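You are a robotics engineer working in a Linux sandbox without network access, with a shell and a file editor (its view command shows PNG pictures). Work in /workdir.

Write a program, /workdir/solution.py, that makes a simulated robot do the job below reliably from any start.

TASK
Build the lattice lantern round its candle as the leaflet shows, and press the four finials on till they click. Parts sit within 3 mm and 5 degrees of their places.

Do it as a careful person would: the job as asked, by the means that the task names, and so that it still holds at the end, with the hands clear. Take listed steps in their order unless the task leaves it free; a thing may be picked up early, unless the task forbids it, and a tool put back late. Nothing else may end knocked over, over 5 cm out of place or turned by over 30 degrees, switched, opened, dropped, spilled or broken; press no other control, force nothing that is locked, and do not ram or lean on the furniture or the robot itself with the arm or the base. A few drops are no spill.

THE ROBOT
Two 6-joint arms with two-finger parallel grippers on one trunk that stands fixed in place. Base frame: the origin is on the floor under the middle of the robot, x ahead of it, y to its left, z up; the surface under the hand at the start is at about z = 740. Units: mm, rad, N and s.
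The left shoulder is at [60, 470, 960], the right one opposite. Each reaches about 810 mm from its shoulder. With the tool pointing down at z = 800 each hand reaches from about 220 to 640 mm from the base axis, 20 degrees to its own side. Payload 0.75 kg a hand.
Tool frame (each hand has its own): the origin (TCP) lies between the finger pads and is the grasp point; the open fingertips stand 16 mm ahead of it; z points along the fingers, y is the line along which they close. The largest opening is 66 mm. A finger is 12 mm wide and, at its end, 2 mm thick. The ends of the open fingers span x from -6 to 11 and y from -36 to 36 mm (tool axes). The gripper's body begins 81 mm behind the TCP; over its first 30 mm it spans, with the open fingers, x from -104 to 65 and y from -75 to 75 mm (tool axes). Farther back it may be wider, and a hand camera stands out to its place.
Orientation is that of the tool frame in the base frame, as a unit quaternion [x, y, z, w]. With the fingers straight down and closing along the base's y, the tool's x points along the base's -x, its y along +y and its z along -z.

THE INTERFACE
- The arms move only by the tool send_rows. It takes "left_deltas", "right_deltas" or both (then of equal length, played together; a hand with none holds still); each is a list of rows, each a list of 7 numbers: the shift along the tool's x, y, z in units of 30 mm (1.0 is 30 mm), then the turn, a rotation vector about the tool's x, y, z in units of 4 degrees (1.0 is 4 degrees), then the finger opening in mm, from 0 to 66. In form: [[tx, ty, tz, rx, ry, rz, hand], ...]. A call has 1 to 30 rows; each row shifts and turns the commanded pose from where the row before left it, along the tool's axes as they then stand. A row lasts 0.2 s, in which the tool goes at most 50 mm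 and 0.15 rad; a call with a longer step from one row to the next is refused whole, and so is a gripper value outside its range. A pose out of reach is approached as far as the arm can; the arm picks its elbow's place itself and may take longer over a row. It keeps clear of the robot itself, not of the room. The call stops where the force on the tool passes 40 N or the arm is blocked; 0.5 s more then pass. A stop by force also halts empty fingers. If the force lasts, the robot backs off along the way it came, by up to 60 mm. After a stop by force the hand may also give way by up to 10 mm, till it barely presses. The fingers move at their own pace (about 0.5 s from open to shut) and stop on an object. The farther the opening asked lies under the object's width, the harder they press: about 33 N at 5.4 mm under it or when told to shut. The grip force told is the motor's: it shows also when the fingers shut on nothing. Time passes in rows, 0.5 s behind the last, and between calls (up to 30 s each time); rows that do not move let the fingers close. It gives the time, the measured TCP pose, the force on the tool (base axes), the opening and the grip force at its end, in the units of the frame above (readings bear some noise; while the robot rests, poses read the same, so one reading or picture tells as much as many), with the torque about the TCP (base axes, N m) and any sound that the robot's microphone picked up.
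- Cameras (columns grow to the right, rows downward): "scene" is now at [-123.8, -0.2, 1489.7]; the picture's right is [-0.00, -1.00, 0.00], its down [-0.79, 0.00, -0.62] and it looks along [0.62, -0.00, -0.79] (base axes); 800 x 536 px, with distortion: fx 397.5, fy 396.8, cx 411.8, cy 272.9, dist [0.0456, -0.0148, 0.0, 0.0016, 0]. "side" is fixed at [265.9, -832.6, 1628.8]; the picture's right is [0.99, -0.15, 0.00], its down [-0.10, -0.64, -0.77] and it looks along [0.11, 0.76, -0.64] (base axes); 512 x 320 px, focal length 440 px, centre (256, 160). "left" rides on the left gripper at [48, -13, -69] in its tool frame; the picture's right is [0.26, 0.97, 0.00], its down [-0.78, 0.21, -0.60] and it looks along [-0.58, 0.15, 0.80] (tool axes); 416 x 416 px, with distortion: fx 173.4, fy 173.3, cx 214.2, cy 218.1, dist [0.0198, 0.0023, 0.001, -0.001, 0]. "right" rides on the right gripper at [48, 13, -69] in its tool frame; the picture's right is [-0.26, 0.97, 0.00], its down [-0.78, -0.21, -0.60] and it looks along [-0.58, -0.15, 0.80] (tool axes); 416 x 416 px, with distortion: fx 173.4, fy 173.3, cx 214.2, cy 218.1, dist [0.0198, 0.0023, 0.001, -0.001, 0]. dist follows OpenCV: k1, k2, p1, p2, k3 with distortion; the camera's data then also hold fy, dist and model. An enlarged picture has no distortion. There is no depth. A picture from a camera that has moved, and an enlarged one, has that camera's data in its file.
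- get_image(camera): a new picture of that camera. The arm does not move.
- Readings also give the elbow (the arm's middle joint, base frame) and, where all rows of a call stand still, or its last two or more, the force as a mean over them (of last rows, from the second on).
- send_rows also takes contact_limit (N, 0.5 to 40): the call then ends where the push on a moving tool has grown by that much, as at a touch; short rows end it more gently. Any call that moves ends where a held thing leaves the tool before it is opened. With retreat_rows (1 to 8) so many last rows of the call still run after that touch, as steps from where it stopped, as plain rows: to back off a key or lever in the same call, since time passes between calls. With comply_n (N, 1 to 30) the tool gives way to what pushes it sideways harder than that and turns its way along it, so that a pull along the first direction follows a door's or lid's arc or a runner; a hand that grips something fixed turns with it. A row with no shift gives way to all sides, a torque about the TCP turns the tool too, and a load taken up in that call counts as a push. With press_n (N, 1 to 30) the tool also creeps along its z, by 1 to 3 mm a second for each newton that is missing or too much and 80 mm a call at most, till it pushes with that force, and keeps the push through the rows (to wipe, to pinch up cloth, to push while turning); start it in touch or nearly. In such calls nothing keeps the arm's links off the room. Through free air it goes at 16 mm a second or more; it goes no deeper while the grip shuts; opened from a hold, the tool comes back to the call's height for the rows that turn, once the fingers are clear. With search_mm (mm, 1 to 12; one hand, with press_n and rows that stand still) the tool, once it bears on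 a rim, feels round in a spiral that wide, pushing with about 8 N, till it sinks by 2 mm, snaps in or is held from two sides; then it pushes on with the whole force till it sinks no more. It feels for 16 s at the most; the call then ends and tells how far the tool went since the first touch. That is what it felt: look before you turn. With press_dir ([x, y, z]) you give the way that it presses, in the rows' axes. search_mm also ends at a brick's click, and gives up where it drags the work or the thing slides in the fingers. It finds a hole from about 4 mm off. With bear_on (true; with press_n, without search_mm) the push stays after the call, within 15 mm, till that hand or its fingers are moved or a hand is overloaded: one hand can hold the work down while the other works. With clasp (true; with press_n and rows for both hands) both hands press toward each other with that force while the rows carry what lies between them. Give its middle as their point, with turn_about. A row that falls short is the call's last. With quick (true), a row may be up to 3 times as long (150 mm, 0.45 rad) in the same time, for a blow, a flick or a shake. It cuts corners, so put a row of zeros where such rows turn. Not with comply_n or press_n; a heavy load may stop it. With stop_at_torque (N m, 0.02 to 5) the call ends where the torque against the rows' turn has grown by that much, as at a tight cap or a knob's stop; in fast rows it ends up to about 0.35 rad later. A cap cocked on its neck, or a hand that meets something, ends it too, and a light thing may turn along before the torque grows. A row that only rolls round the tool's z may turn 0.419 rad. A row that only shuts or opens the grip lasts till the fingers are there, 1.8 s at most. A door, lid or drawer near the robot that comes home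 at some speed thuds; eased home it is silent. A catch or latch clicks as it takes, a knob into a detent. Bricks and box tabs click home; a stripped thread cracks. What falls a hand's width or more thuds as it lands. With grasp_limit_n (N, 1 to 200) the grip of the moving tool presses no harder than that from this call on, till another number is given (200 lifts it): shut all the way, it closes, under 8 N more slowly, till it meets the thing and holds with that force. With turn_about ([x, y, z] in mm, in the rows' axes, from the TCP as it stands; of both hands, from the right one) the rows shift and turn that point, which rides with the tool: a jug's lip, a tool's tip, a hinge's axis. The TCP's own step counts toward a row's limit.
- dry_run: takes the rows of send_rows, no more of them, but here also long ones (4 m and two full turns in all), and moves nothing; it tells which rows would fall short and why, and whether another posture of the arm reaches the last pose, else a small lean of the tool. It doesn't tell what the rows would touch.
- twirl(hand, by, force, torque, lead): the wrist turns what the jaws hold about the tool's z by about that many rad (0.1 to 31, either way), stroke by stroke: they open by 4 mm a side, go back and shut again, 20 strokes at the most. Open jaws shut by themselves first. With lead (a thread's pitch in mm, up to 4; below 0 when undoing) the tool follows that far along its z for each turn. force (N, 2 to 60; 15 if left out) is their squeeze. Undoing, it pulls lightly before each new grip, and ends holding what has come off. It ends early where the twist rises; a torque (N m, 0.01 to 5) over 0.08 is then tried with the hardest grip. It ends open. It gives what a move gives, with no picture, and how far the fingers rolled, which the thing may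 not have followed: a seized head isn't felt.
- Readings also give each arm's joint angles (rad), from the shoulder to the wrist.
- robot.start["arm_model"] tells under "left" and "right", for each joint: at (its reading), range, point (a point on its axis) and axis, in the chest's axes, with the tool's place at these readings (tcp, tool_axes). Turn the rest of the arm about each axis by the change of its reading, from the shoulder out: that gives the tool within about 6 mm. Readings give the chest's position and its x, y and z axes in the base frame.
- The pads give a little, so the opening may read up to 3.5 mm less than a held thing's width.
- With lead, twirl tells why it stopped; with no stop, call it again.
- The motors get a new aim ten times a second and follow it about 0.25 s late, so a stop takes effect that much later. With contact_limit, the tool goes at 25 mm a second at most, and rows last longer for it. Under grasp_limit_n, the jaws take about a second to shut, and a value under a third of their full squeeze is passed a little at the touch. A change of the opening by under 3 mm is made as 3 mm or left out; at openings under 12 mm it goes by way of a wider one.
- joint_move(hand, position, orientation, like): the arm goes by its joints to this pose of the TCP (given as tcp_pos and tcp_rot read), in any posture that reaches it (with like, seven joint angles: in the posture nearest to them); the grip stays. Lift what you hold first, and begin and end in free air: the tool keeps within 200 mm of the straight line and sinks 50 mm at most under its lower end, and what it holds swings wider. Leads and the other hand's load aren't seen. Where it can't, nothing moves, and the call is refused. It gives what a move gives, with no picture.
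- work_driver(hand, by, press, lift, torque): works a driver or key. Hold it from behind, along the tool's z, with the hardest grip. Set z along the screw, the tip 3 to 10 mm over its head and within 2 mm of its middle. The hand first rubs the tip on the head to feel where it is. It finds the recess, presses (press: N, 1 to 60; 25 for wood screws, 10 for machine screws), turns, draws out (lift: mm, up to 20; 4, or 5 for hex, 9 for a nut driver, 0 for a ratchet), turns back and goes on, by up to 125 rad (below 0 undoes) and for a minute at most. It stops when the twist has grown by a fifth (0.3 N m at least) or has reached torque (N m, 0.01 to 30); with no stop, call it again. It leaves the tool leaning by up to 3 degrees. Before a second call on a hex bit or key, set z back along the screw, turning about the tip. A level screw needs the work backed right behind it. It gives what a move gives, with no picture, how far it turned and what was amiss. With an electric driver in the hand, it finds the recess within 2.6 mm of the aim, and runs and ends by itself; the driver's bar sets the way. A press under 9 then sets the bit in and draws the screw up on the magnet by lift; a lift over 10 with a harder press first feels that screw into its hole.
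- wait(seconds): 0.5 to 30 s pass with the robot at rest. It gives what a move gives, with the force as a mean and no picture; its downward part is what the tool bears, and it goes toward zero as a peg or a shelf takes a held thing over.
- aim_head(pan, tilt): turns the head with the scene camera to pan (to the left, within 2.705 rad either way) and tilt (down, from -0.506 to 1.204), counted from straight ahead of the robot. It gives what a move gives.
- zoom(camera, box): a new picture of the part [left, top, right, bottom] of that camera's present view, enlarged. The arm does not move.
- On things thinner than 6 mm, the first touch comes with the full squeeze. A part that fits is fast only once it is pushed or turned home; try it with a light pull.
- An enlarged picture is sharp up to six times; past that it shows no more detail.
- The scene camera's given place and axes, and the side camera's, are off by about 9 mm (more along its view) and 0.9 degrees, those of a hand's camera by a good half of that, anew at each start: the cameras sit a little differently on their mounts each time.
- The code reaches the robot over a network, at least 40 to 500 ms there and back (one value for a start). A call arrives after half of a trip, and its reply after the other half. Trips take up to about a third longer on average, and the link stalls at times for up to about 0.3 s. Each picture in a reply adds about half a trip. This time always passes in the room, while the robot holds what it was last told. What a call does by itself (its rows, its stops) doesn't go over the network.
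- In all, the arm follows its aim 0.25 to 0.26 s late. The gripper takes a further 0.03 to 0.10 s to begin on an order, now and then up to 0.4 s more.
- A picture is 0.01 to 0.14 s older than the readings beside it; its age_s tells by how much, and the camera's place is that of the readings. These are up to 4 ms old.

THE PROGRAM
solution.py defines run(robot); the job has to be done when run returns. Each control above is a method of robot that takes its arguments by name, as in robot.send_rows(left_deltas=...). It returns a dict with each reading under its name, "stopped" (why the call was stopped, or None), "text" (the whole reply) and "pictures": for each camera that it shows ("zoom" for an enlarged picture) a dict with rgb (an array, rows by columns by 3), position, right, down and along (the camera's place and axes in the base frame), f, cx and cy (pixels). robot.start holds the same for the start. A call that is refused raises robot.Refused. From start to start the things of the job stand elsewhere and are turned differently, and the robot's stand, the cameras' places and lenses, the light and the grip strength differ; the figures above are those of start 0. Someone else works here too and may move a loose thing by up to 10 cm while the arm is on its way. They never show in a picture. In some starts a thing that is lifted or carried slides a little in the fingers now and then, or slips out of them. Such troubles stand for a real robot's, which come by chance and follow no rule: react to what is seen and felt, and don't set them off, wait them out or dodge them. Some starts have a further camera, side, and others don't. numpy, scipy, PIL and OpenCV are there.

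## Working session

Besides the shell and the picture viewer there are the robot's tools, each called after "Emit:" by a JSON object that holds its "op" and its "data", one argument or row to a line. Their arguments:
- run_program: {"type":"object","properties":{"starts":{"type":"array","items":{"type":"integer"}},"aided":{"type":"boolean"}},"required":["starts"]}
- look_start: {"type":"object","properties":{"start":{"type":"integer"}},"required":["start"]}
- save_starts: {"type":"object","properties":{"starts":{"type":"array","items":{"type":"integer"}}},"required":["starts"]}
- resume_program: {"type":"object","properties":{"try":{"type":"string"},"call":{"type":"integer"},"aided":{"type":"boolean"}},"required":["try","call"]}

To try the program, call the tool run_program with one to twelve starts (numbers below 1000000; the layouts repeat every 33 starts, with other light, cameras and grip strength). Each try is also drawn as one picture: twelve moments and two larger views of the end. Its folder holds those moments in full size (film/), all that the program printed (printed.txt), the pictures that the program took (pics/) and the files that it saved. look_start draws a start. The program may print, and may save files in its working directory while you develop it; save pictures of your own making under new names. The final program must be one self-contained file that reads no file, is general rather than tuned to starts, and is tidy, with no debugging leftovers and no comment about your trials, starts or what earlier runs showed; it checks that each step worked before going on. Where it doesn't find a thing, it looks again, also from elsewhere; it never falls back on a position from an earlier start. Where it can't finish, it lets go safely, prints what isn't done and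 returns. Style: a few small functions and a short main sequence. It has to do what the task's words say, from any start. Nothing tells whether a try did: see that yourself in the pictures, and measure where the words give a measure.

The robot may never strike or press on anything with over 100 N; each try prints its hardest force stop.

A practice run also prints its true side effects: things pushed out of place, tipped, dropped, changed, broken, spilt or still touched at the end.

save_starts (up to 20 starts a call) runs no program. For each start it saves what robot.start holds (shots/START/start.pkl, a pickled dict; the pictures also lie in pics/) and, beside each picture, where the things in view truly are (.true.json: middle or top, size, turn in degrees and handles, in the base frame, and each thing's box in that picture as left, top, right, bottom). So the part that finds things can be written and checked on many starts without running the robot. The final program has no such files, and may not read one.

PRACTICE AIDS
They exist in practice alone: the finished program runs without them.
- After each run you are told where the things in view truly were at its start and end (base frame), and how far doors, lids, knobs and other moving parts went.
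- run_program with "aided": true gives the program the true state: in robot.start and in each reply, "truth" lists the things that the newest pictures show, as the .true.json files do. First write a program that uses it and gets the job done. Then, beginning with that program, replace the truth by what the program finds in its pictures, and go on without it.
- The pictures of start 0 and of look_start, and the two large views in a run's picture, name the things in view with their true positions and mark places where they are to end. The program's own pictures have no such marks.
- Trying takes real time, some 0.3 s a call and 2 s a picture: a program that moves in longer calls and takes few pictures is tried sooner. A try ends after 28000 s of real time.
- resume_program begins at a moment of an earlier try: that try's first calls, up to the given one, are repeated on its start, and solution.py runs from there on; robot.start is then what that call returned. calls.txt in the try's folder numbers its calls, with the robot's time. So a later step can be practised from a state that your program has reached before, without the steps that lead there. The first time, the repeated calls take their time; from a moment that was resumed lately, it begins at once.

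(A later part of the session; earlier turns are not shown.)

View /workdir/pics/a.png

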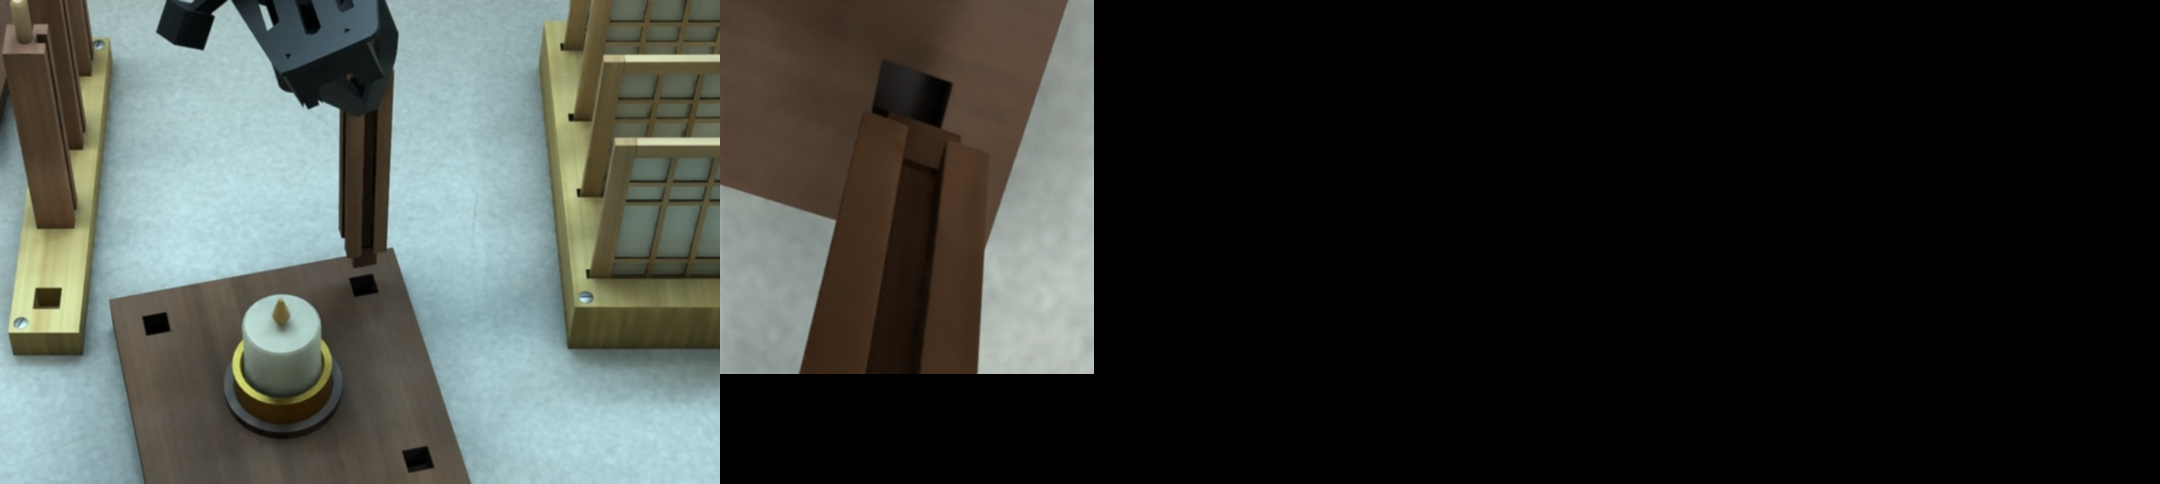

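```bash
cd /workdir; wc -l src/*.py dev/*.py; cat src/10_geometry.py src/20_shapes.py src/22_parts.py
```

```text
    66 src/10_geometry.py
    87 src/20_shapes.py
    89 src/22_parts.py
   115 src/30_vision.py
   103 src/40_search.py
   163 src/45_bench.py
   170 src/50_arm.py
   143 src/60_room.py
   174 src/65_plan.py
   115 src/70_handle.py
    20 src/98_debug.py
    27 dev/base0.py
    27 dev/dims.py
    15 dev/fake.py
    20 dev/kin.py
    45 dev/lib.py
     5 dev/models.py
    47 dev/models2.py
    11 dev/mont.py
    12 dev/plot.py
    34 dev/t1.py
    17 dev/t10.py
    11 dev/t11.py
    54 dev/t12.py
     9 dev/t13.py
    12 dev/t14.py
    10 dev/t15.py
    11 dev/t16.py
    18 dev/t17.py
    21 dev/t2.py
    14 dev/t3.py
    13 dev/t4.py
    23 dev/t5.py
     8 dev/t6.py
    10 dev/t7.py
    18 dev/t8.py
    17 dev/t9.py
   143 dev/vis.py
    21 dev/x1.py
    15 dev/x2.py
    19 dev/x3.py
    34 dev/x4.py
    35 dev/x5.py
    22 dev/x6.py
    25 dev/x7.py
  2068 total
"""Builds the lattice lantern. Lengths are in mm, angles in rad, poses are 4 x 4 matrices."""
import functools
import itertools

import cv2
import numpy as np
from scipy.optimize import linear_sum_assignment
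from scipy.spatial import ConvexHull
from scipy.spatial.transform import Rotation

TABLE = 740.0
DEG = np.pi / 180
QUARTER = np.pi / 2


# ---------------------------------------------------------------- poses

def pose(place=(0, 0, 0), axes=np.eye(3)):
    m = np.eye(4)
    m[:3, :3], m[:3, 3] = axes, place
    return m


def shift(x=0.0, y=0.0, z=0.0):
    return pose((x, y, z))


def turn(axis, angle):
    """Turn about "x", "y" or "z"; an array of angles gives an array of poses."""
    i, j = {"x": (1, 2), "y": (2, 0), "z": (0, 1)}[axis]
    m = np.tile(np.eye(4), np.shape(angle) + (1, 1))
    m[..., i, i] = m[..., j, j] = np.cos(angle)
    m[..., j, i] = np.sin(angle)
    m[..., i, j] = -np.sin(angle)
    return m


inv = np.linalg.inv


def apply(m, points):
    return np.asarray(points) @ np.swapaxes(m[..., :3, :3], -1, -2) + (
        m[:3, 3] if m.ndim == 2 else m[..., None, :3, 3])


def from_twist(twist):
    return pose(twist[:3], Rotation.from_rotvec(twist[3:]).as_matrix())


def to_twist(m):
    return np.r_[m[:3, 3], Rotation.from_matrix(m[:3, :3]).as_rotvec()]


def apart(a, b):
    """Distance and angle between two poses."""
    twist = to_twist(inv(a) @ b)
    return np.linalg.norm(twist[:3]), np.linalg.norm(twist[3:])


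def heading(m):
    return np.arctan2(m[1, 0], m[0, 0])


def spread(*values):
    """Uncertainty of a pose from three values in mm and three in degrees."""
    return np.array(values) * [1, 1, 1, DEG, DEG, DEG]


# ---------------------------------------------------------------- shapes of the things

CORNERS = [(-1, -1), (1, -1), (1, 1), (-1, 1)]


class Shape:
    """Edges and coloured spots to be matched in pictures, and convex solids that hide and obstruct."""

    def __init__(self, name=""):
        self.name = name
        self.points, self.tangents = np.zeros((0, 3)), np.zeros((0, 3))
        self.cones, self.solids, self.hulls, self.spots = [], [], [], []

    def paint(self, colour, *points):
        self.spots += [(colour, point) for point in points]
        return self

    def add(self, points, tangents):
        self.points = np.vstack([self.points, points])
        self.tangents = np.vstack([self.tangents, tangents])
        return self

    def line(self, a, b, step=6.0):
        way = np.subtract(b, a, dtype=float)
        length = np.linalg.norm(way)
        n = max(2, round(length / step))
        return self.add(a + np.outer(np.arange(1, n + 1) / (n + 1), way), np.tile(way / length, (n, 1)))

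    def loop(self, corners, step=6.0):
        for a, b in zip(corners, corners[1:] + corners[:1]):
            self.line(a, b, step)
        return self

    def square(self, half, z, at=(0, 0), step=6.0):
        hx, hy = np.broadcast_to(half, 2)
        return self.loop([(at[0] + a * hx, at[1] + b * hy, z) for a, b in CORNERS], step)

    def circle(self, radius, z, at=(0, 0), n=24):
        c, s = np.cos(np.arange(n) * 2 * np.pi / n), np.sin(np.arange(n) * 2 * np.pi / n)
        return self.add(np.c_[at[0] + radius * c, at[1] + radius * s, z + 0 * c], np.c_[-s, c, 0 * c])

    def solid(self, corners):
        self.solids.append(np.unique(np.round(ConvexHull(corners).equations, 4), axis=0))
        self.hulls.append(np.array(corners, float))
        return self

    def block(self, half, z0, z1, at=(0, 0), step=None):
        """A box; with a step, its edges are matched too."""
        hx, hy = np.broadcast_to(half, 2)
        corners = [(at[0] + a * hx, at[1] + b * hy) for a, b in CORNERS]
        if step:
            self.square(half, z0, at, step).square(half, z1, at, step)
            for corner in corners:
                self.line((*corner, z0), (*corner, z1), step)
        return self.solid([(*corner, z) for corner in corners for z in (z0, z1)])

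    def turned(self, *profile):
        """A convex body round the z axis, from (radius, z) pairs."""
        self.cones += zip(profile, profile[1:])
        around = np.arange(16) * np.pi / 8
        return self.solid([(r * np.cos(a), r * np.sin(a), z) for r, z in profile for a in around])

    def outline(self, eye):
        """Edge points and their directions, with the flanks of round bodies as seen from the eye."""
        seen = Shape().add(self.points, self.tangents)
        for (r0, z0), (r1, z1) in self.cones:
            cosine = (r0 + (r1 - r0) * (eye[2] - z0) / (z1 - z0)) / (np.hypot(*eye[:2]) + 1e-9)
            for side in (-1, 1) if abs(cosine) < 0.98 else ():
                a = np.arctan2(eye[1], eye[0]) + side * np.arccos(cosine)
                seen.line((r0 * np.cos(a), r0 * np.sin(a), z0), (r1 * np.cos(a), r1 * np.sin(a), z1), 2.5)
        return seen.points, seen.tangents

    def hides(self, eye, points):
        hidden = np.zeros(len(points), bool)
        for planes in self.solids:
            rate = (points - eye) @ planes[:, :3].T
            meet = -(planes[:, :3] @ eye + planes[:, 3] + 0.15) / np.where(abs(rate) < 1e-9, 1e-9, rate)
            enter, leave = np.where(rate < 0, meet, 0).max(1), np.where(rate >= 0, meet, 1).min(1)
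            hidden |= np.maximum(enter, 0) < np.minimum(leave, 1)
        return hidden

    def distance(self, points):
        """From the boxes round the solids to each point; below zero inside."""
        gaps = [np.maximum(hull.min(0) - points, points - hull.max(0)) for hull in self.hulls]
        return np.min([np.linalg.norm(np.maximum(g, 0), axis=-1) + np.minimum(g.max(-1), 0) for g in gaps], 0)


def base_shape():
    shape = Shape("base").block(75, 0, 22, step=8).turned((29, 22), (29, 28)).circle(24.5, 28).circle(29, 28)
    for a, b in CORNERS:
        shape.square(6.2, 22, (54 * a, 54 * b), 3).paint("walnut", (30 * a, 55 * b, 22), (55 * a, 30 * b, 22))
    return shape.paint("walnut", (0, 0, 22))


def post_shape():
    """The origin is under the shaft; the grooves face +x and +y."""
    shape = Shape("post").block(10, 0, 130).block(5.9, -15, 0, step=3).square(10, 0, step=4)
    shape.turned((4, 130), (4, 153.4), (2.4, 155)).circle(2.4, 155, n=8)
    section = [(-10, -10), (10, -10), (10, -3), (5, -3), (5, 3), (10, 3),
               (10, 10), (3, 10), (3, 5), (-3, 5), (-3, 10), (-10, 10)]
    for corner in section:
        if 5 not in corner:
            shape.line((*corner, 0), (*corner, 130), 10)
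    shape.loop([(*corner, 130) for corner in section], 4)
    return shape.paint("walnut", (0, 0, 115), (0, 0, 70), (0, 0, 25)).paint("maple", (0, 0, 147))


def pane_shape():
    shape = Shape("pane").block((48.5, 2.5), 0, 129, step=8)
    for y in (-2.5, 2.5):
        shape.loop([(-38.8, y, 8.7), (38.8, y, 8.7), (38.8, y, 120.3), (-38.8, y, 120.3)], 10)
        for flank in (-1.25, 1.25):
            for x in (-19.5, 0, 19.5):
                shape.add([(x + flank, y, z) for z in (20, 58, 77, 112)], [(0, 0, 1)] * 4)
            for z in (30.7, 45.8, 89.8, 103.8):
                shape.add([(x, y, z + flank) for x in (-30, -10, 10, 30)], [(1, 0, 0)] * 4)
    return shape.paint("maple", (-30, 0, 125), (30, 0, 125), (-44, 0, 95), (44, 0, 95))


def crown_shape():
    shape = Shape("crown")
    for (a, b), z in itertools.product(CORNERS, (0, 14)):
        shape.circle(4.4, z, (54 * a, 54 * b), 10).line((70 * a, 70 * b, z / 2), (70 * a, 70 * b, 7 + z / 2))
        shape.paint("walnut", (54 * a, 30 * b, 14) if z else (30 * a, 54 * b, 14))
    for side, z in ((-53, 0), (53, 14)):
        shape.block((17, 70), 0, 14, (side, 0)).block((70, 17), 0, 14, (0, side))
        shape.square(70, z, step=8).square(36, z, step=8)
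    return shape


def grille_shape():
    shape = Shape("grille").block(42, 6, 11, step=6).block(35.5, 0, 6)
    shape.turned((7, 11), (10, 24), (10, 32), (7, 35)).circle(7, 35, n=12)
    for a, b in itertools.product((-21, 0, 21), repeat=2):
        if a or b:
            shape.square(7, 11, (a, b), 5).paint("cherry", (a * 5 / 3, b * 5 / 3, 11))
    return shape


def hand_shape(opening):
    shape = Shape("hand")
    for side in (-1, 1):
        shape.solid([(x, side * (opening / 2 + y), z) for z, xs, ys in
                     ((16, (-4, 6), (0, 2)), (-24, (-17, 18), (3, 18)), (-38, (-22, 23), (4, 21)),
                      (-54, (-16, 16), (5, 21))) for x in xs for y in ys])
    shape.block((22, 68), -82, -54).block(32, -135, -82).block(30, -230, -135)
    return shape.block((30, 22), -125, -82, (-76, 0))


BASE, POST, PANE, CROWN, GRILLE = base_shape(), post_shape(), pane_shape(), crown_shape(), grille_shape()
SOCKET = (Shape("socket").turned((24, 0), (24, 22)).circle(24, 0).circle(24, 22).circle(20.5, 22)
          .paint("brass", *[(22 * a, b, 11) for a in (-1, 1) for b in (-8, 0, 8)]))
CANDLE = (Shape("candle").turned((18.5, 0), (18.5, 48.5)).circle(18.5, 0, n=16).circle(17, 50, n=32)
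          .turned((1.2, 53), (4.2, 58), (0.8, 68)).paint("flame", (0, 0, 57), (0, 0, 59), (0, 0, 61))
          .paint("wax", (0, 0, 20), (0, 12, 45), (0, -12, 45)))
FINIAL = (Shape("finial").turned((9, 0), (9, 17), (6, 21.5), (1, 25)).circle(9, 0, n=16).circle(4.5, 0, n=10)
          .paint("maple", (0, 0, 11), (0, 0, 17), *[(3.5 * a, 3.5 * b, 9) for a, b in CORNERS]))
POST_RACK = (Shape("post rack").block((105.5, 17.3), 0, 20, (84, 0), 10)
             .paint("pine", (-17, 0, 20), (-21, 0, 10)))
PANE_RACK = (Shape("pane rack").block((102, 58.2), 0, 36, (81, 0), 10)
             .paint("pine", (-14, 0, 36), (-21, -40, 18), (-21, 40, 18)))
RACKS = {POST: (POST_RACK, [shift(56 * k, 0, 20) @ turn("z", -QUARTER) for k in range(4)]),
         PANE: (PANE_RACK, [shift(54 * k, 0, 6) @ turn("z", -QUARTER) for k in range(4)])}

# Each part's places in the frame of the base.
ROUND = turn("z", np.arange(24) * 15 * DEG)
SQUARE = turn("z", np.arange(4) * QUARTER)
SEATS = {SOCKET: [shift(z=22)],
         CANDLE: [shift(z=25)],
         POST: list(SQUARE @ shift(-54, -54, 22)),
         PANE: list(SQUARE @ shift(0, -54, 22)),
         CROWN: [shift(z=152)],
         FINIAL: list(SQUARE @ shift(-54, -54, 166)),
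         GRILLE: [shift(z=160)]}
```

```bash
cd /workdir; cat src/30_vision.py src/40_search.py src/45_bench.py
```

```text
# ---------------------------------------------------------------- matching shapes to pictures

def edges_in_sight(eye, shape, where, cover):
    points, tangents = shape.outline(apply(inv(where), eye))
    points, tangents = apply(where, points), tangents @ where[:3, :3].T
    for other, place in [(shape, where), *cover]:
        back = inv(place)
        keep = ~other.hides(apply(back, eye), apply(back, points))
        points, tangents = points[keep], tangents[keep]
    return points, tangents


class View:
    """An enlarged picture, and the pose of the camera that took it."""

    def __init__(self, picture):
        self.image = cv2.GaussianBlur(np.float32(picture["rgb"]), (0, 0), 0.8)
        self.focal, self.centre = picture["f"], np.array([picture["cx"], picture["cy"]], float)
        axes = np.array([picture["right"], picture["down"], picture["along"]]).T
        self.pose = pose(picture["position"], Rotation.from_matrix(axes).as_matrix())

    def project(self, points):
        local = apply(inv(self.pose), points)
        return local[..., :2] / np.maximum(local[..., 2:], 1) * self.focal + self.centre

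    def edges(self, shape, where, cover):
        """The edge points of a shape that show in the picture, and their directions."""
        points, tangents = edges_in_sight(self.pose[:3, 3], shape, where, cover)
        pixels = self.project(points)
        keep = ((pixels > 4) & (pixels < np.array(self.image.shape[1::-1]) - 5)).all(1)
        keep &= apply(inv(self.pose), points)[:, 2] > 8
        return points[keep], tangents[keep]

    def across(self, points, tangents, reach):
        """Contrast along the normal of each edge point, and how its pixel moves that way per mm."""
        pixels = self.project(points)
        along = self.project(points + 0.01 * tangents) - pixels
        along /= np.linalg.norm(along, axis=1, keepdims=True) + 1e-12
        normal = along[:, ::-1] * [1, -1]
        rate = np.stack([((self.project(points + 0.01 * e) - pixels) * normal).sum(1) * 100
                         for e in np.eye(3)], 1)
        line = pixels[:, None] + np.arange(-reach - 1, reach + 2)[:, None] * normal[:, None]
        colour = np.mean([cv2.remap(self.image, np.float32(line + k * along[:, None]), None, cv2.INTER_LINEAR,
                                    borderMode=cv2.BORDER_REPLICATE) for k in (-2, 0, 2)], 0)
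        change = np.linalg.norm(colour[:, 2:] - colour[:, :-2], axis=2) / 2
        return change / (cv2.blur(colour.mean(2), (9, 1))[:, 1:-1] + 40), rate


def coarse_step(contrast, rates, sigma):
    """The twist within about two sigma that lays most edge points on edges, by annealed sampling."""
    rng = np.random.default_rng(0)
    reach, contrast = contrast.shape[1] // 2, contrast / (contrast + 0.12)
    tried = np.vstack([np.zeros(6), rng.normal(size=(3000, 6)) * sigma])
    blur = 0.24 * np.median(np.linalg.norm(rates * sigma, axis=1))
    while True:
        width = max(blur, 0.7)
        ridge = (cv2.GaussianBlur(contrast, (0, 1), width, sigmaY=0.01)
                 - 0.7 * cv2.GaussianBlur(contrast, (0, 1), 3 * width, sigmaY=0.01))
        columns = np.clip(np.rint(tried @ rates.T).astype(int) + reach, 0, 2 * reach)
        score = ridge[np.arange(len(ridge)), columns].mean(1) * (1 - 0.015 * ((tried / sigma) ** 2).sum(1))
        best = tried[np.argsort(-score)[:60]]
        if blur <= 0.7:
            return best[0]
        scatter = inv(rates.T @ rates * 4 / len(rates) / width ** 2 + np.diag(4 / sigma ** 2))
        tried = np.vstack([best, np.repeat(best, 14, 0) + rng.normal(size=(840, 6)) @ np.linalg.cholesky(scatter).T])
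        blur *= 0.62


def nearest_edges(contrast, width):
    """For each edge point: the offset of the likeliest edge in pixels, and a weight for it."""
    reach, inner = contrast.shape[1] // 2, contrast[:, 1:-1]
    merit = ((inner >= contrast[:, :-2]) & (inner > contrast[:, 2:])) * inner / (inner + 0.12)
    merit = merit * np.exp(-0.5 * (np.arange(1 - reach, reach) / (width + 1)) ** 2)
    column = merit.argmax(1) + 1
    a, b, c = (contrast[np.arange(len(contrast)), column + k] for k in (-1, 0, 1))
    offset = column - reach + np.clip(0.5 * (a - c) / np.minimum(a - 2 * b + c, -1e-9), -0.5, 0.5)
    return offset, (merit.max(1) > 0) * b ** 2 / (b ** 2 + 0.04 ** 2) / (1 + (offset / width) ** 2) ** 2


def match(views, body, pivot, sigma, cover=()):
    """Moves a rigid body, a list of (shape, pose), onto the edges in the views.

    Sigma is its uncertainty about the pivot. Returns the move, the share of its edges that were
    found, and the information that the views give about a twist of the moved pivot."""
    def measure(twist, reach):
        frame = pivot @ from_twist(twist)
        placed = [(shape, frame @ inv(pivot) @ where) for shape, where in body]
        contrasts, rates = [np.zeros((0, 2 * reach + 1), np.float32)], [np.zeros((0, 6))]
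        for view, (i, part) in itertools.product(views, enumerate(placed)):
            points, tangents = view.edges(*part, [*placed[:i], *placed[i + 1:], *cover])
            if len(points):
                contrast, rate = view.across(points, tangents, reach)
                rate = rate @ pivot[:3, :3]
                contrasts.append(contrast)
                rates.append(np.c_[rate, np.cross((points - frame[:3, 3]) @ pivot[:3, :3], rate)])
        return np.vstack(contrasts), np.vstack(rates)

    twist, reach = np.zeros(6), 2
    for stage, size in enumerate((0, 1, 1 / 3, 3, 2, 1.5, 1.2, 1.2)):
        contrast, rates = measure(twist, reach)
        if len(rates) < 8:
            return np.eye(4), 0.0, np.zeros((6, 6))
        if stage == 0:
            reach = int(np.clip(2.5 * np.percentile(np.linalg.norm(rates * sigma, axis=1), 90), 7, 90))
        elif stage < 3:
            twist = twist + coarse_step(contrast, rates, sigma * size)
            reach = max(reach // 3, 7) if stage == 1 else 7
        else:
            offset, weight = nearest_edges(contrast, size)
            information = rates.T @ (rates * weight[:, None]) / 4
            twist = twist + np.linalg.solve(information + np.diag(sigma ** -2),
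                                            rates.T @ (weight * offset) / 4 - twist / sigma ** 2)
    return pivot @ from_twist(twist) @ inv(pivot), weight.mean(), information


# ---------------------------------------------------------------- searching the table

# Middle and width of each colour's redness, yellowness and lightness, against the table top.
COLOURS = {"walnut": ((0.185, 0.13, -0.95), (0.06, 0.08, 0.55)),
           "cherry": ((0.22, 0.15, -0.25), (0.05, 0.06, 0.30)),
           "maple": ((0.16, 0.23, -0.40), (0.055, 0.075, 0.60)),
           "pine": ((0.135, 0.32, -0.50), (0.05, 0.07, 0.75)),
           "brass": ((0.14, 0.62, -0.60), (0.13, 0.42, 0.95)),
           "flame": ((0.20, 0.38, -0.50), (0.08, 0.15, 0.40)),
           "wax": ((0.02, 0.05, -0.05), (0.06, 0.10, 0.55)),
           "table": ((-0.01, 0.0, -0.10), (0.06, 0.07, 0.60))}
CELL = 3.0
GRID = np.stack(np.meshgrid(np.arange(220, 790, CELL), np.arange(-540, 570, CELL), [0.0], indexing="ij"), -1)[:, :, 0]


def sample(view, image, points):
    pixels = np.float32(view.project(points).reshape(-1, 2))
    values = [cv2.remap(image, chunk[None], None, cv2.INTER_LINEAR)[0]
              for chunk in np.array_split(pixels, len(pixels) // 30000 + 1)]
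    return np.concatenate(values).reshape(np.shape(points)[:-1] + image.shape[2:])


def silhouettes(view, placed, grown=0.0):
    mask = np.zeros(view.image.shape[:2], np.uint8)
    for shape, where in placed:
        for hull in shape.hulls:
            cv2.fillConvexPoly(mask, cv2.convexHull(np.int32(np.rint(view.project(apply(where, hull))))), 1)
    return cv2.distanceTransform(1 - mask, cv2.DIST_L2, 3) <= grown


def table_white(view):
    seen = sample(view, view.image, GRID.reshape(-1, 3) + [0, 0, TABLE])
    grey = seen[np.ptp(seen, axis=1) < 0.2 * seen.max(1)]
    return np.median(grey[grey[:, 1] > 0.6 * np.percentile(grey[:, 1], 90)], 0)


def colour_map(view, colour):
    """How well each pixel fits a colour."""
    red, green, blue = np.log((view.image + 8) / (table_white(view) + 8)).transpose(2, 0, 1)
    mean, width = np.float32(COLOURS[colour])
    shade = 1 - 0.6 * np.minimum(green, 0)
    misfit = np.square((np.dstack([(red - green) / shade, (green - blue) / shade, green]) - mean) / width)
    return np.float32(np.exp(-0.5 * np.square(misfit).sum(2)))


def edge_maps(view):
    """How strong an edge lies near each pixel, for eight directions of its course."""
    dx, dy = (cv2.Sobel(view.image, -1, k, 1 - k) / 8 for k in (1, 0))
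    xx, xy, yy = (dx * dx).sum(2), (dx * dy).sum(2), (dy * dy).sum(2)
    light = cv2.blur(view.image.mean(2), (7, 7)) + 40
    maps = []
    for angle in np.arange(8) * np.pi / 8:
        c, s = float(np.cos(angle)), float(np.sin(angle))
        along = np.maximum(c * c * xx + 2 * c * s * xy + s * s * yy, 0)
        strength = np.maximum(np.sqrt(abs(xx + yy - along)) - np.sqrt(along), 0) / light
        maps.append(cv2.blur(cv2.dilate(strength / (strength + 0.05), np.ones((3, 3))), (3, 3)))
    return maps


def likeness(view, body, known):
    """How well the colours of a body show at its spots, and not round about it."""
    spots = [(colour, apply(where, spot)) for shape, where in body for colour, spot in shape.spots]
    maps = {colour: colour_map(view, colour) for colour in dict(spots)}
    free = ~silhouettes(view, known, 1)
    scale = view.focal / np.linalg.norm(spots[0][1] - view.pose[:3, 3])
    around = silhouettes(view, body, 9 * scale) & ~silhouettes(view, body, 3 * scale) & free
    inside = np.mean([sample(view, maps[colour], spot) for colour, spot in spots])
    return inside * (1 - maps[spots[0][0]][around].sum() / (around.sum() + 1))


def likely_places(view, body, rests, known, cells):
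    """Where on the table a body may be, likeliest first; for each place its likeliest resting poses."""
    explained = silhouettes(view, known, 1)
    colours = {colour: np.where(explained, np.float32(0.3), colour_map(view, colour))
               for colour in {colour for shape, _ in body for colour, _ in shape.spots}}
    edges = [np.where(explained, np.float32(0.3), strength) for strength in edge_maps(view)]
    scores = np.zeros((len(rests), len(cells)))
    for rest, score in zip(rests, scores):
        spots = [(colours[name], apply(rest @ where, spot)) for shape, where in body for name, spot in shape.spots]
        left, missing = np.arange(len(cells)), np.zeros(len(cells))
        for fits, spot in spots:
            if len(left):
                missing[left] += (1 - sample(view, fits, cells[left] + spot)) / len(spots)
                left = left[missing[left] < 0.48]
        if len(left):
            middle = cells[left[missing[left].argmin()]]
            placed = [(shape, shift(*middle) @ rest @ where) for shape, where in body]
            points, tangents = map(np.vstack, zip(*[edges_in_sight(view.pose[:3, 3], *part, placed)
                                                    for part in placed]))
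            course = view.project(points + tangents) - view.project(points)
            bins = np.rint(np.arctan2(course[:, 1], course[:, 0]) * 8 / np.pi).astype(int) % 8
            picked = np.unique(np.linspace(0, len(points) - 1, 70).astype(int))
            score[left] = (1 - missing[left]) * np.mean(
                [sample(view, edges[bins[i]], cells[left] + points[i] - middle) for i in picked], 0)
    best = scores.max(0)
    while best.max() > 0.18:
        distance = np.linalg.norm(cells - cells[best.argmax()], axis=1)
        near = np.flatnonzero(distance < 8)
        yield [shift(*cells[near[scores[k, near].argmax()]]) @ rests[k]
               for k in np.argsort(-scores[:, near].max(1))[:6] if scores[k, near].max() > 0]
        best[distance < 17] = 0


# ---------------------------------------------------------------- what is on the bench

class Trouble(Exception):
    """A step did not work out."""


def resting(count, span, *attitudes):
    """Poses on the table at the origin: each attitude at so many headings."""
    return [shift(z=TABLE) @ turn("z", span * k / count) @ attitude
            for attitude in attitudes or [np.eye(4)] for k in range(count)]


def lying(radius, length):
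    return shift(z=radius) @ turn("y", QUARTER) @ shift(z=-length / 2)


LOOSE = {CROWN: (1, resting(18, QUARTER, shift(z=6))),
         GRILLE: (1, resting(12, QUARTER)),
         SOCKET: (1, resting(1, 0)),
         CANDLE: (1, resting(1, 0)),
         FINIAL: (4, resting(24, 4 * QUARTER, lying(9, 25)))}
PUT_DOWN = {GRILLE: resting(1, 0), SOCKET: resting(1, 0), CANDLE: resting(1, 0), CROWN: resting(3, QUARTER),
            FINIAL: resting(1, 0) + resting(8, 4 * QUARTER, lying(9, 25))}


def corners_of(placed):
    return np.vstack([apply(where, hull) for shape, where in placed for hull in shape.hulls])


def middle_of(placed):
    corners = corners_of(placed)
    return (corners.min(0) + corners.max(0)) / 2


def moved(move, placed):
    return [(shape, move @ where) for shape, where in placed]


class Thing:
    def __init__(self, shape, where, state="loose"):
        self.shape, self.pose, self.state = shape, where, state  # fixed, racked, loose, held or built


class Bench:
    """The things on the table, in the frame of the head camera, levelled to the table top."""

    def __init__(self, robot):
        self.robot, self.things, self.cells = robot, [], GRID.reshape(-1, 3)
        robot.aim_head(pan=0.0, tilt=0.9)
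        self.wide = View(robot.get_image(camera="scene")["pictures"]["scene"])

    def all(self, *kinds):
        """The things that have one of these shapes or states."""
        return [thing for thing in self.things if thing.shape in kinds or thing.state in kinds]

    def placed(self, *left_out):
        return [(thing.shape, thing.pose) for thing in self.things
                if thing not in left_out and thing.state not in ("held", *left_out)]

    def free_seats(self, shape):
        built = [thing.pose for thing in self.all(shape) if thing.state == "built"]
        return [seat for seat in self.base.pose @ np.array(SEATS[shape])
                if all(apart(seat, where)[0] > 20 for where in built)]

    def shows(self, points, *left_out):
        """Which of these points no thing hides from the head camera."""
        return ~np.any([shape.hides(apply(inv(where), self.wide.pose[:3, 3]), apply(inv(where), points))
                        for shape, where in self.placed(*left_out)], 0)

    def view(self, points, margin=10):
        """The head camera's picture of these points."""
        pixels = self.wide.project(points)
        size = np.array(self.wide.image.shape[1::-1])
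        half = size * np.clip(((np.ptp(pixels, axis=0) / 2 + margin) / size).max(), 1 / 12, 1 / 2)
        middle = np.clip((pixels.min(0) + pixels.max(0)) / 2, half, size - half)
        box = [int(v) for v in (*(middle - half), *(middle + half))]
        view = View(self.robot.zoom(camera="scene", box=box)["pictures"]["zoom"])
        view.pose = self.wide.pose
        return view

    def overview(self):
        return self.view(self.cells + [0, 0, TABLE], 4)

    def search(self, overview, body, rests, sigma, tries=4):
        """The pose of a body that the overview shows and a closer picture bears out, or None."""
        known = self.placed()
        for poses in itertools.islice(likely_places(overview, body, rests, known, self.cells), tries):
            view = self.view(corners_of(moved(poses[0], body)))
            pivot = pose(middle_of(moved(poses[0], body)), overview.pose[:3, :3] if sigma[2] > 9 else np.eye(3))
            fits = [(*match([view], moved(where, body), pivot, sigma, known), where) for where in poses]
            move, quality, _, where = max(fits, key=lambda fit: fit[1])
            colours = likeness(view, moved(move @ where, body), known)
            trace("search", body[0][0].name, (move @ where)[:3, 3], quality, colours)
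            if quality > 0.42 and colours > 0.58:
                return move @ where
        return None

    def level(self, overview, standing):
        """Corrects the camera's height and tilt so that these things stand flat on the table."""
        places = np.array([thing.pose[:3, 3] for thing in standing])
        middle = self.wide.pose[:3, 3]
        weight, pull = inv(np.diag([15.0, DEG, DEG]) ** 2), np.zeros(3)
        for thing, place in zip(standing, places):
            x, y, _ = place - middle
            effect = np.array([[1, y, -x], [0, 1, 0], [0, 0, 1]])
            trust = effect.T @ np.diag([0.7, 0.2 * DEG, 0.2 * DEG] ** np.array(-2.0))
            weight += trust @ effect
            pull += trust @ [TABLE - place[2], thing.pose[1, 2], -thing.pose[0, 2]]
        move = pose(middle) @ from_twist(np.r_[0, 0, np.linalg.solve(weight, pull), 0]) @ pose(-middle)
        self.wide.pose = overview.pose = move @ self.wide.pose
        for thing in self.things:
            thing.pose = move @ thing.pose

    def find_fixtures(self):
        """Finds the racks with their parts, the base and the table's edges."""
        overview, standing = self.overview(), []
        racks = [(rack, [(part, slot) for slot in slots], resting(1, 0)) for part, (rack, slots) in RACKS.items()]
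        for shape, parts, rests in [*racks, (BASE, [], resting(18, QUARTER))]:
            where = self.search(overview, [(shape, np.eye(4)), *parts], rests, spread(3, 3, 15, 1, 1, 2))
            if where is None:
                raise Trouble(f"the {shape.name} was not found")
            standing.append(Thing(shape, where, "fixed" if parts else "built"))
            self.things += [standing[-1]] + [Thing(part, where @ slot, "racked") for part, slot in parts]
            self.level(overview, standing)
        self.base = standing[-1]
        self.find_edges(overview)

    def find_edges(self, overview):
        """The table's near and side edges, from the bare top in front of the racks."""
        bare = sample(overview, colour_map(overview, "table"), GRID + [0, 0, TABLE]) > 0.5
        x, y = GRID[:, 0, 0], GRID[0, :, 1]
        racks = np.array([rack.pose[:2, 3] for rack in self.all(POST_RACK, PANE_RACK)])
        between = (y > racks[:, 1].min()) & (y < racks[:, 1].max())
        rows = np.flatnonzero((bare[:, between].mean(1) < 0.3) & (x < racks[:, 0].min() - 30))
        front = x[rows.max() + 1] if len(rows) else x[0]
        off = bare[(x > front) & (x < front + 200)].mean(0) < 0.12
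        right = np.max(y, where=off & (y < racks[:, 1].min() - 90), initial=y[0])
        left = np.min(y, where=off & (y > racks[:, 1].max() + 90), initial=y[-1])
        trace("edges", front - racks[:, 0].min(), right, left)
        self.low, self.high = np.array([front, right]), np.array([racks[:, 0].max() + 300, left])
        self.cells = self.cells[((self.cells[:, :2] > self.low - 9) & (self.cells[:, :2] < self.high + 30)).all(1)]

    def measure(self, thing, sigma):
        """Looks closely at a thing; gives its pose and how well that fits the picture."""
        body, known = [(thing.shape, thing.pose)], self.placed(thing)
        view = self.view(corners_of(body))
        move, quality, _ = match([view], body, pose(middle_of(body)), sigma, known)
        trace("measure", thing.shape.name, quality, to_twist(inv(pose(middle_of(body))) @ move @ pose(middle_of(body))) / spread(1, 1, 1, 1, 1, 1))
        snap("measure", view, moved(move, body), known)
        return move @ thing.pose, quality

    def survey(self):
        """Checks the loose things, and searches for those that are gone or have not been seen."""
        overview = self.overview()
        for shape, (count, rests) in LOOSE.items():
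            sigma = spread(3, 3, 4, 3, 3, 3) if shape is CROWN else spread(3, 3, 1, 0.6, 0.6, 7)
            while len(self.all(shape)) < count:
                where = self.search(overview, [(shape, np.eye(4))], rests, sigma)
                if where is None:
                    break
                self.things.append(Thing(shape, where))
```

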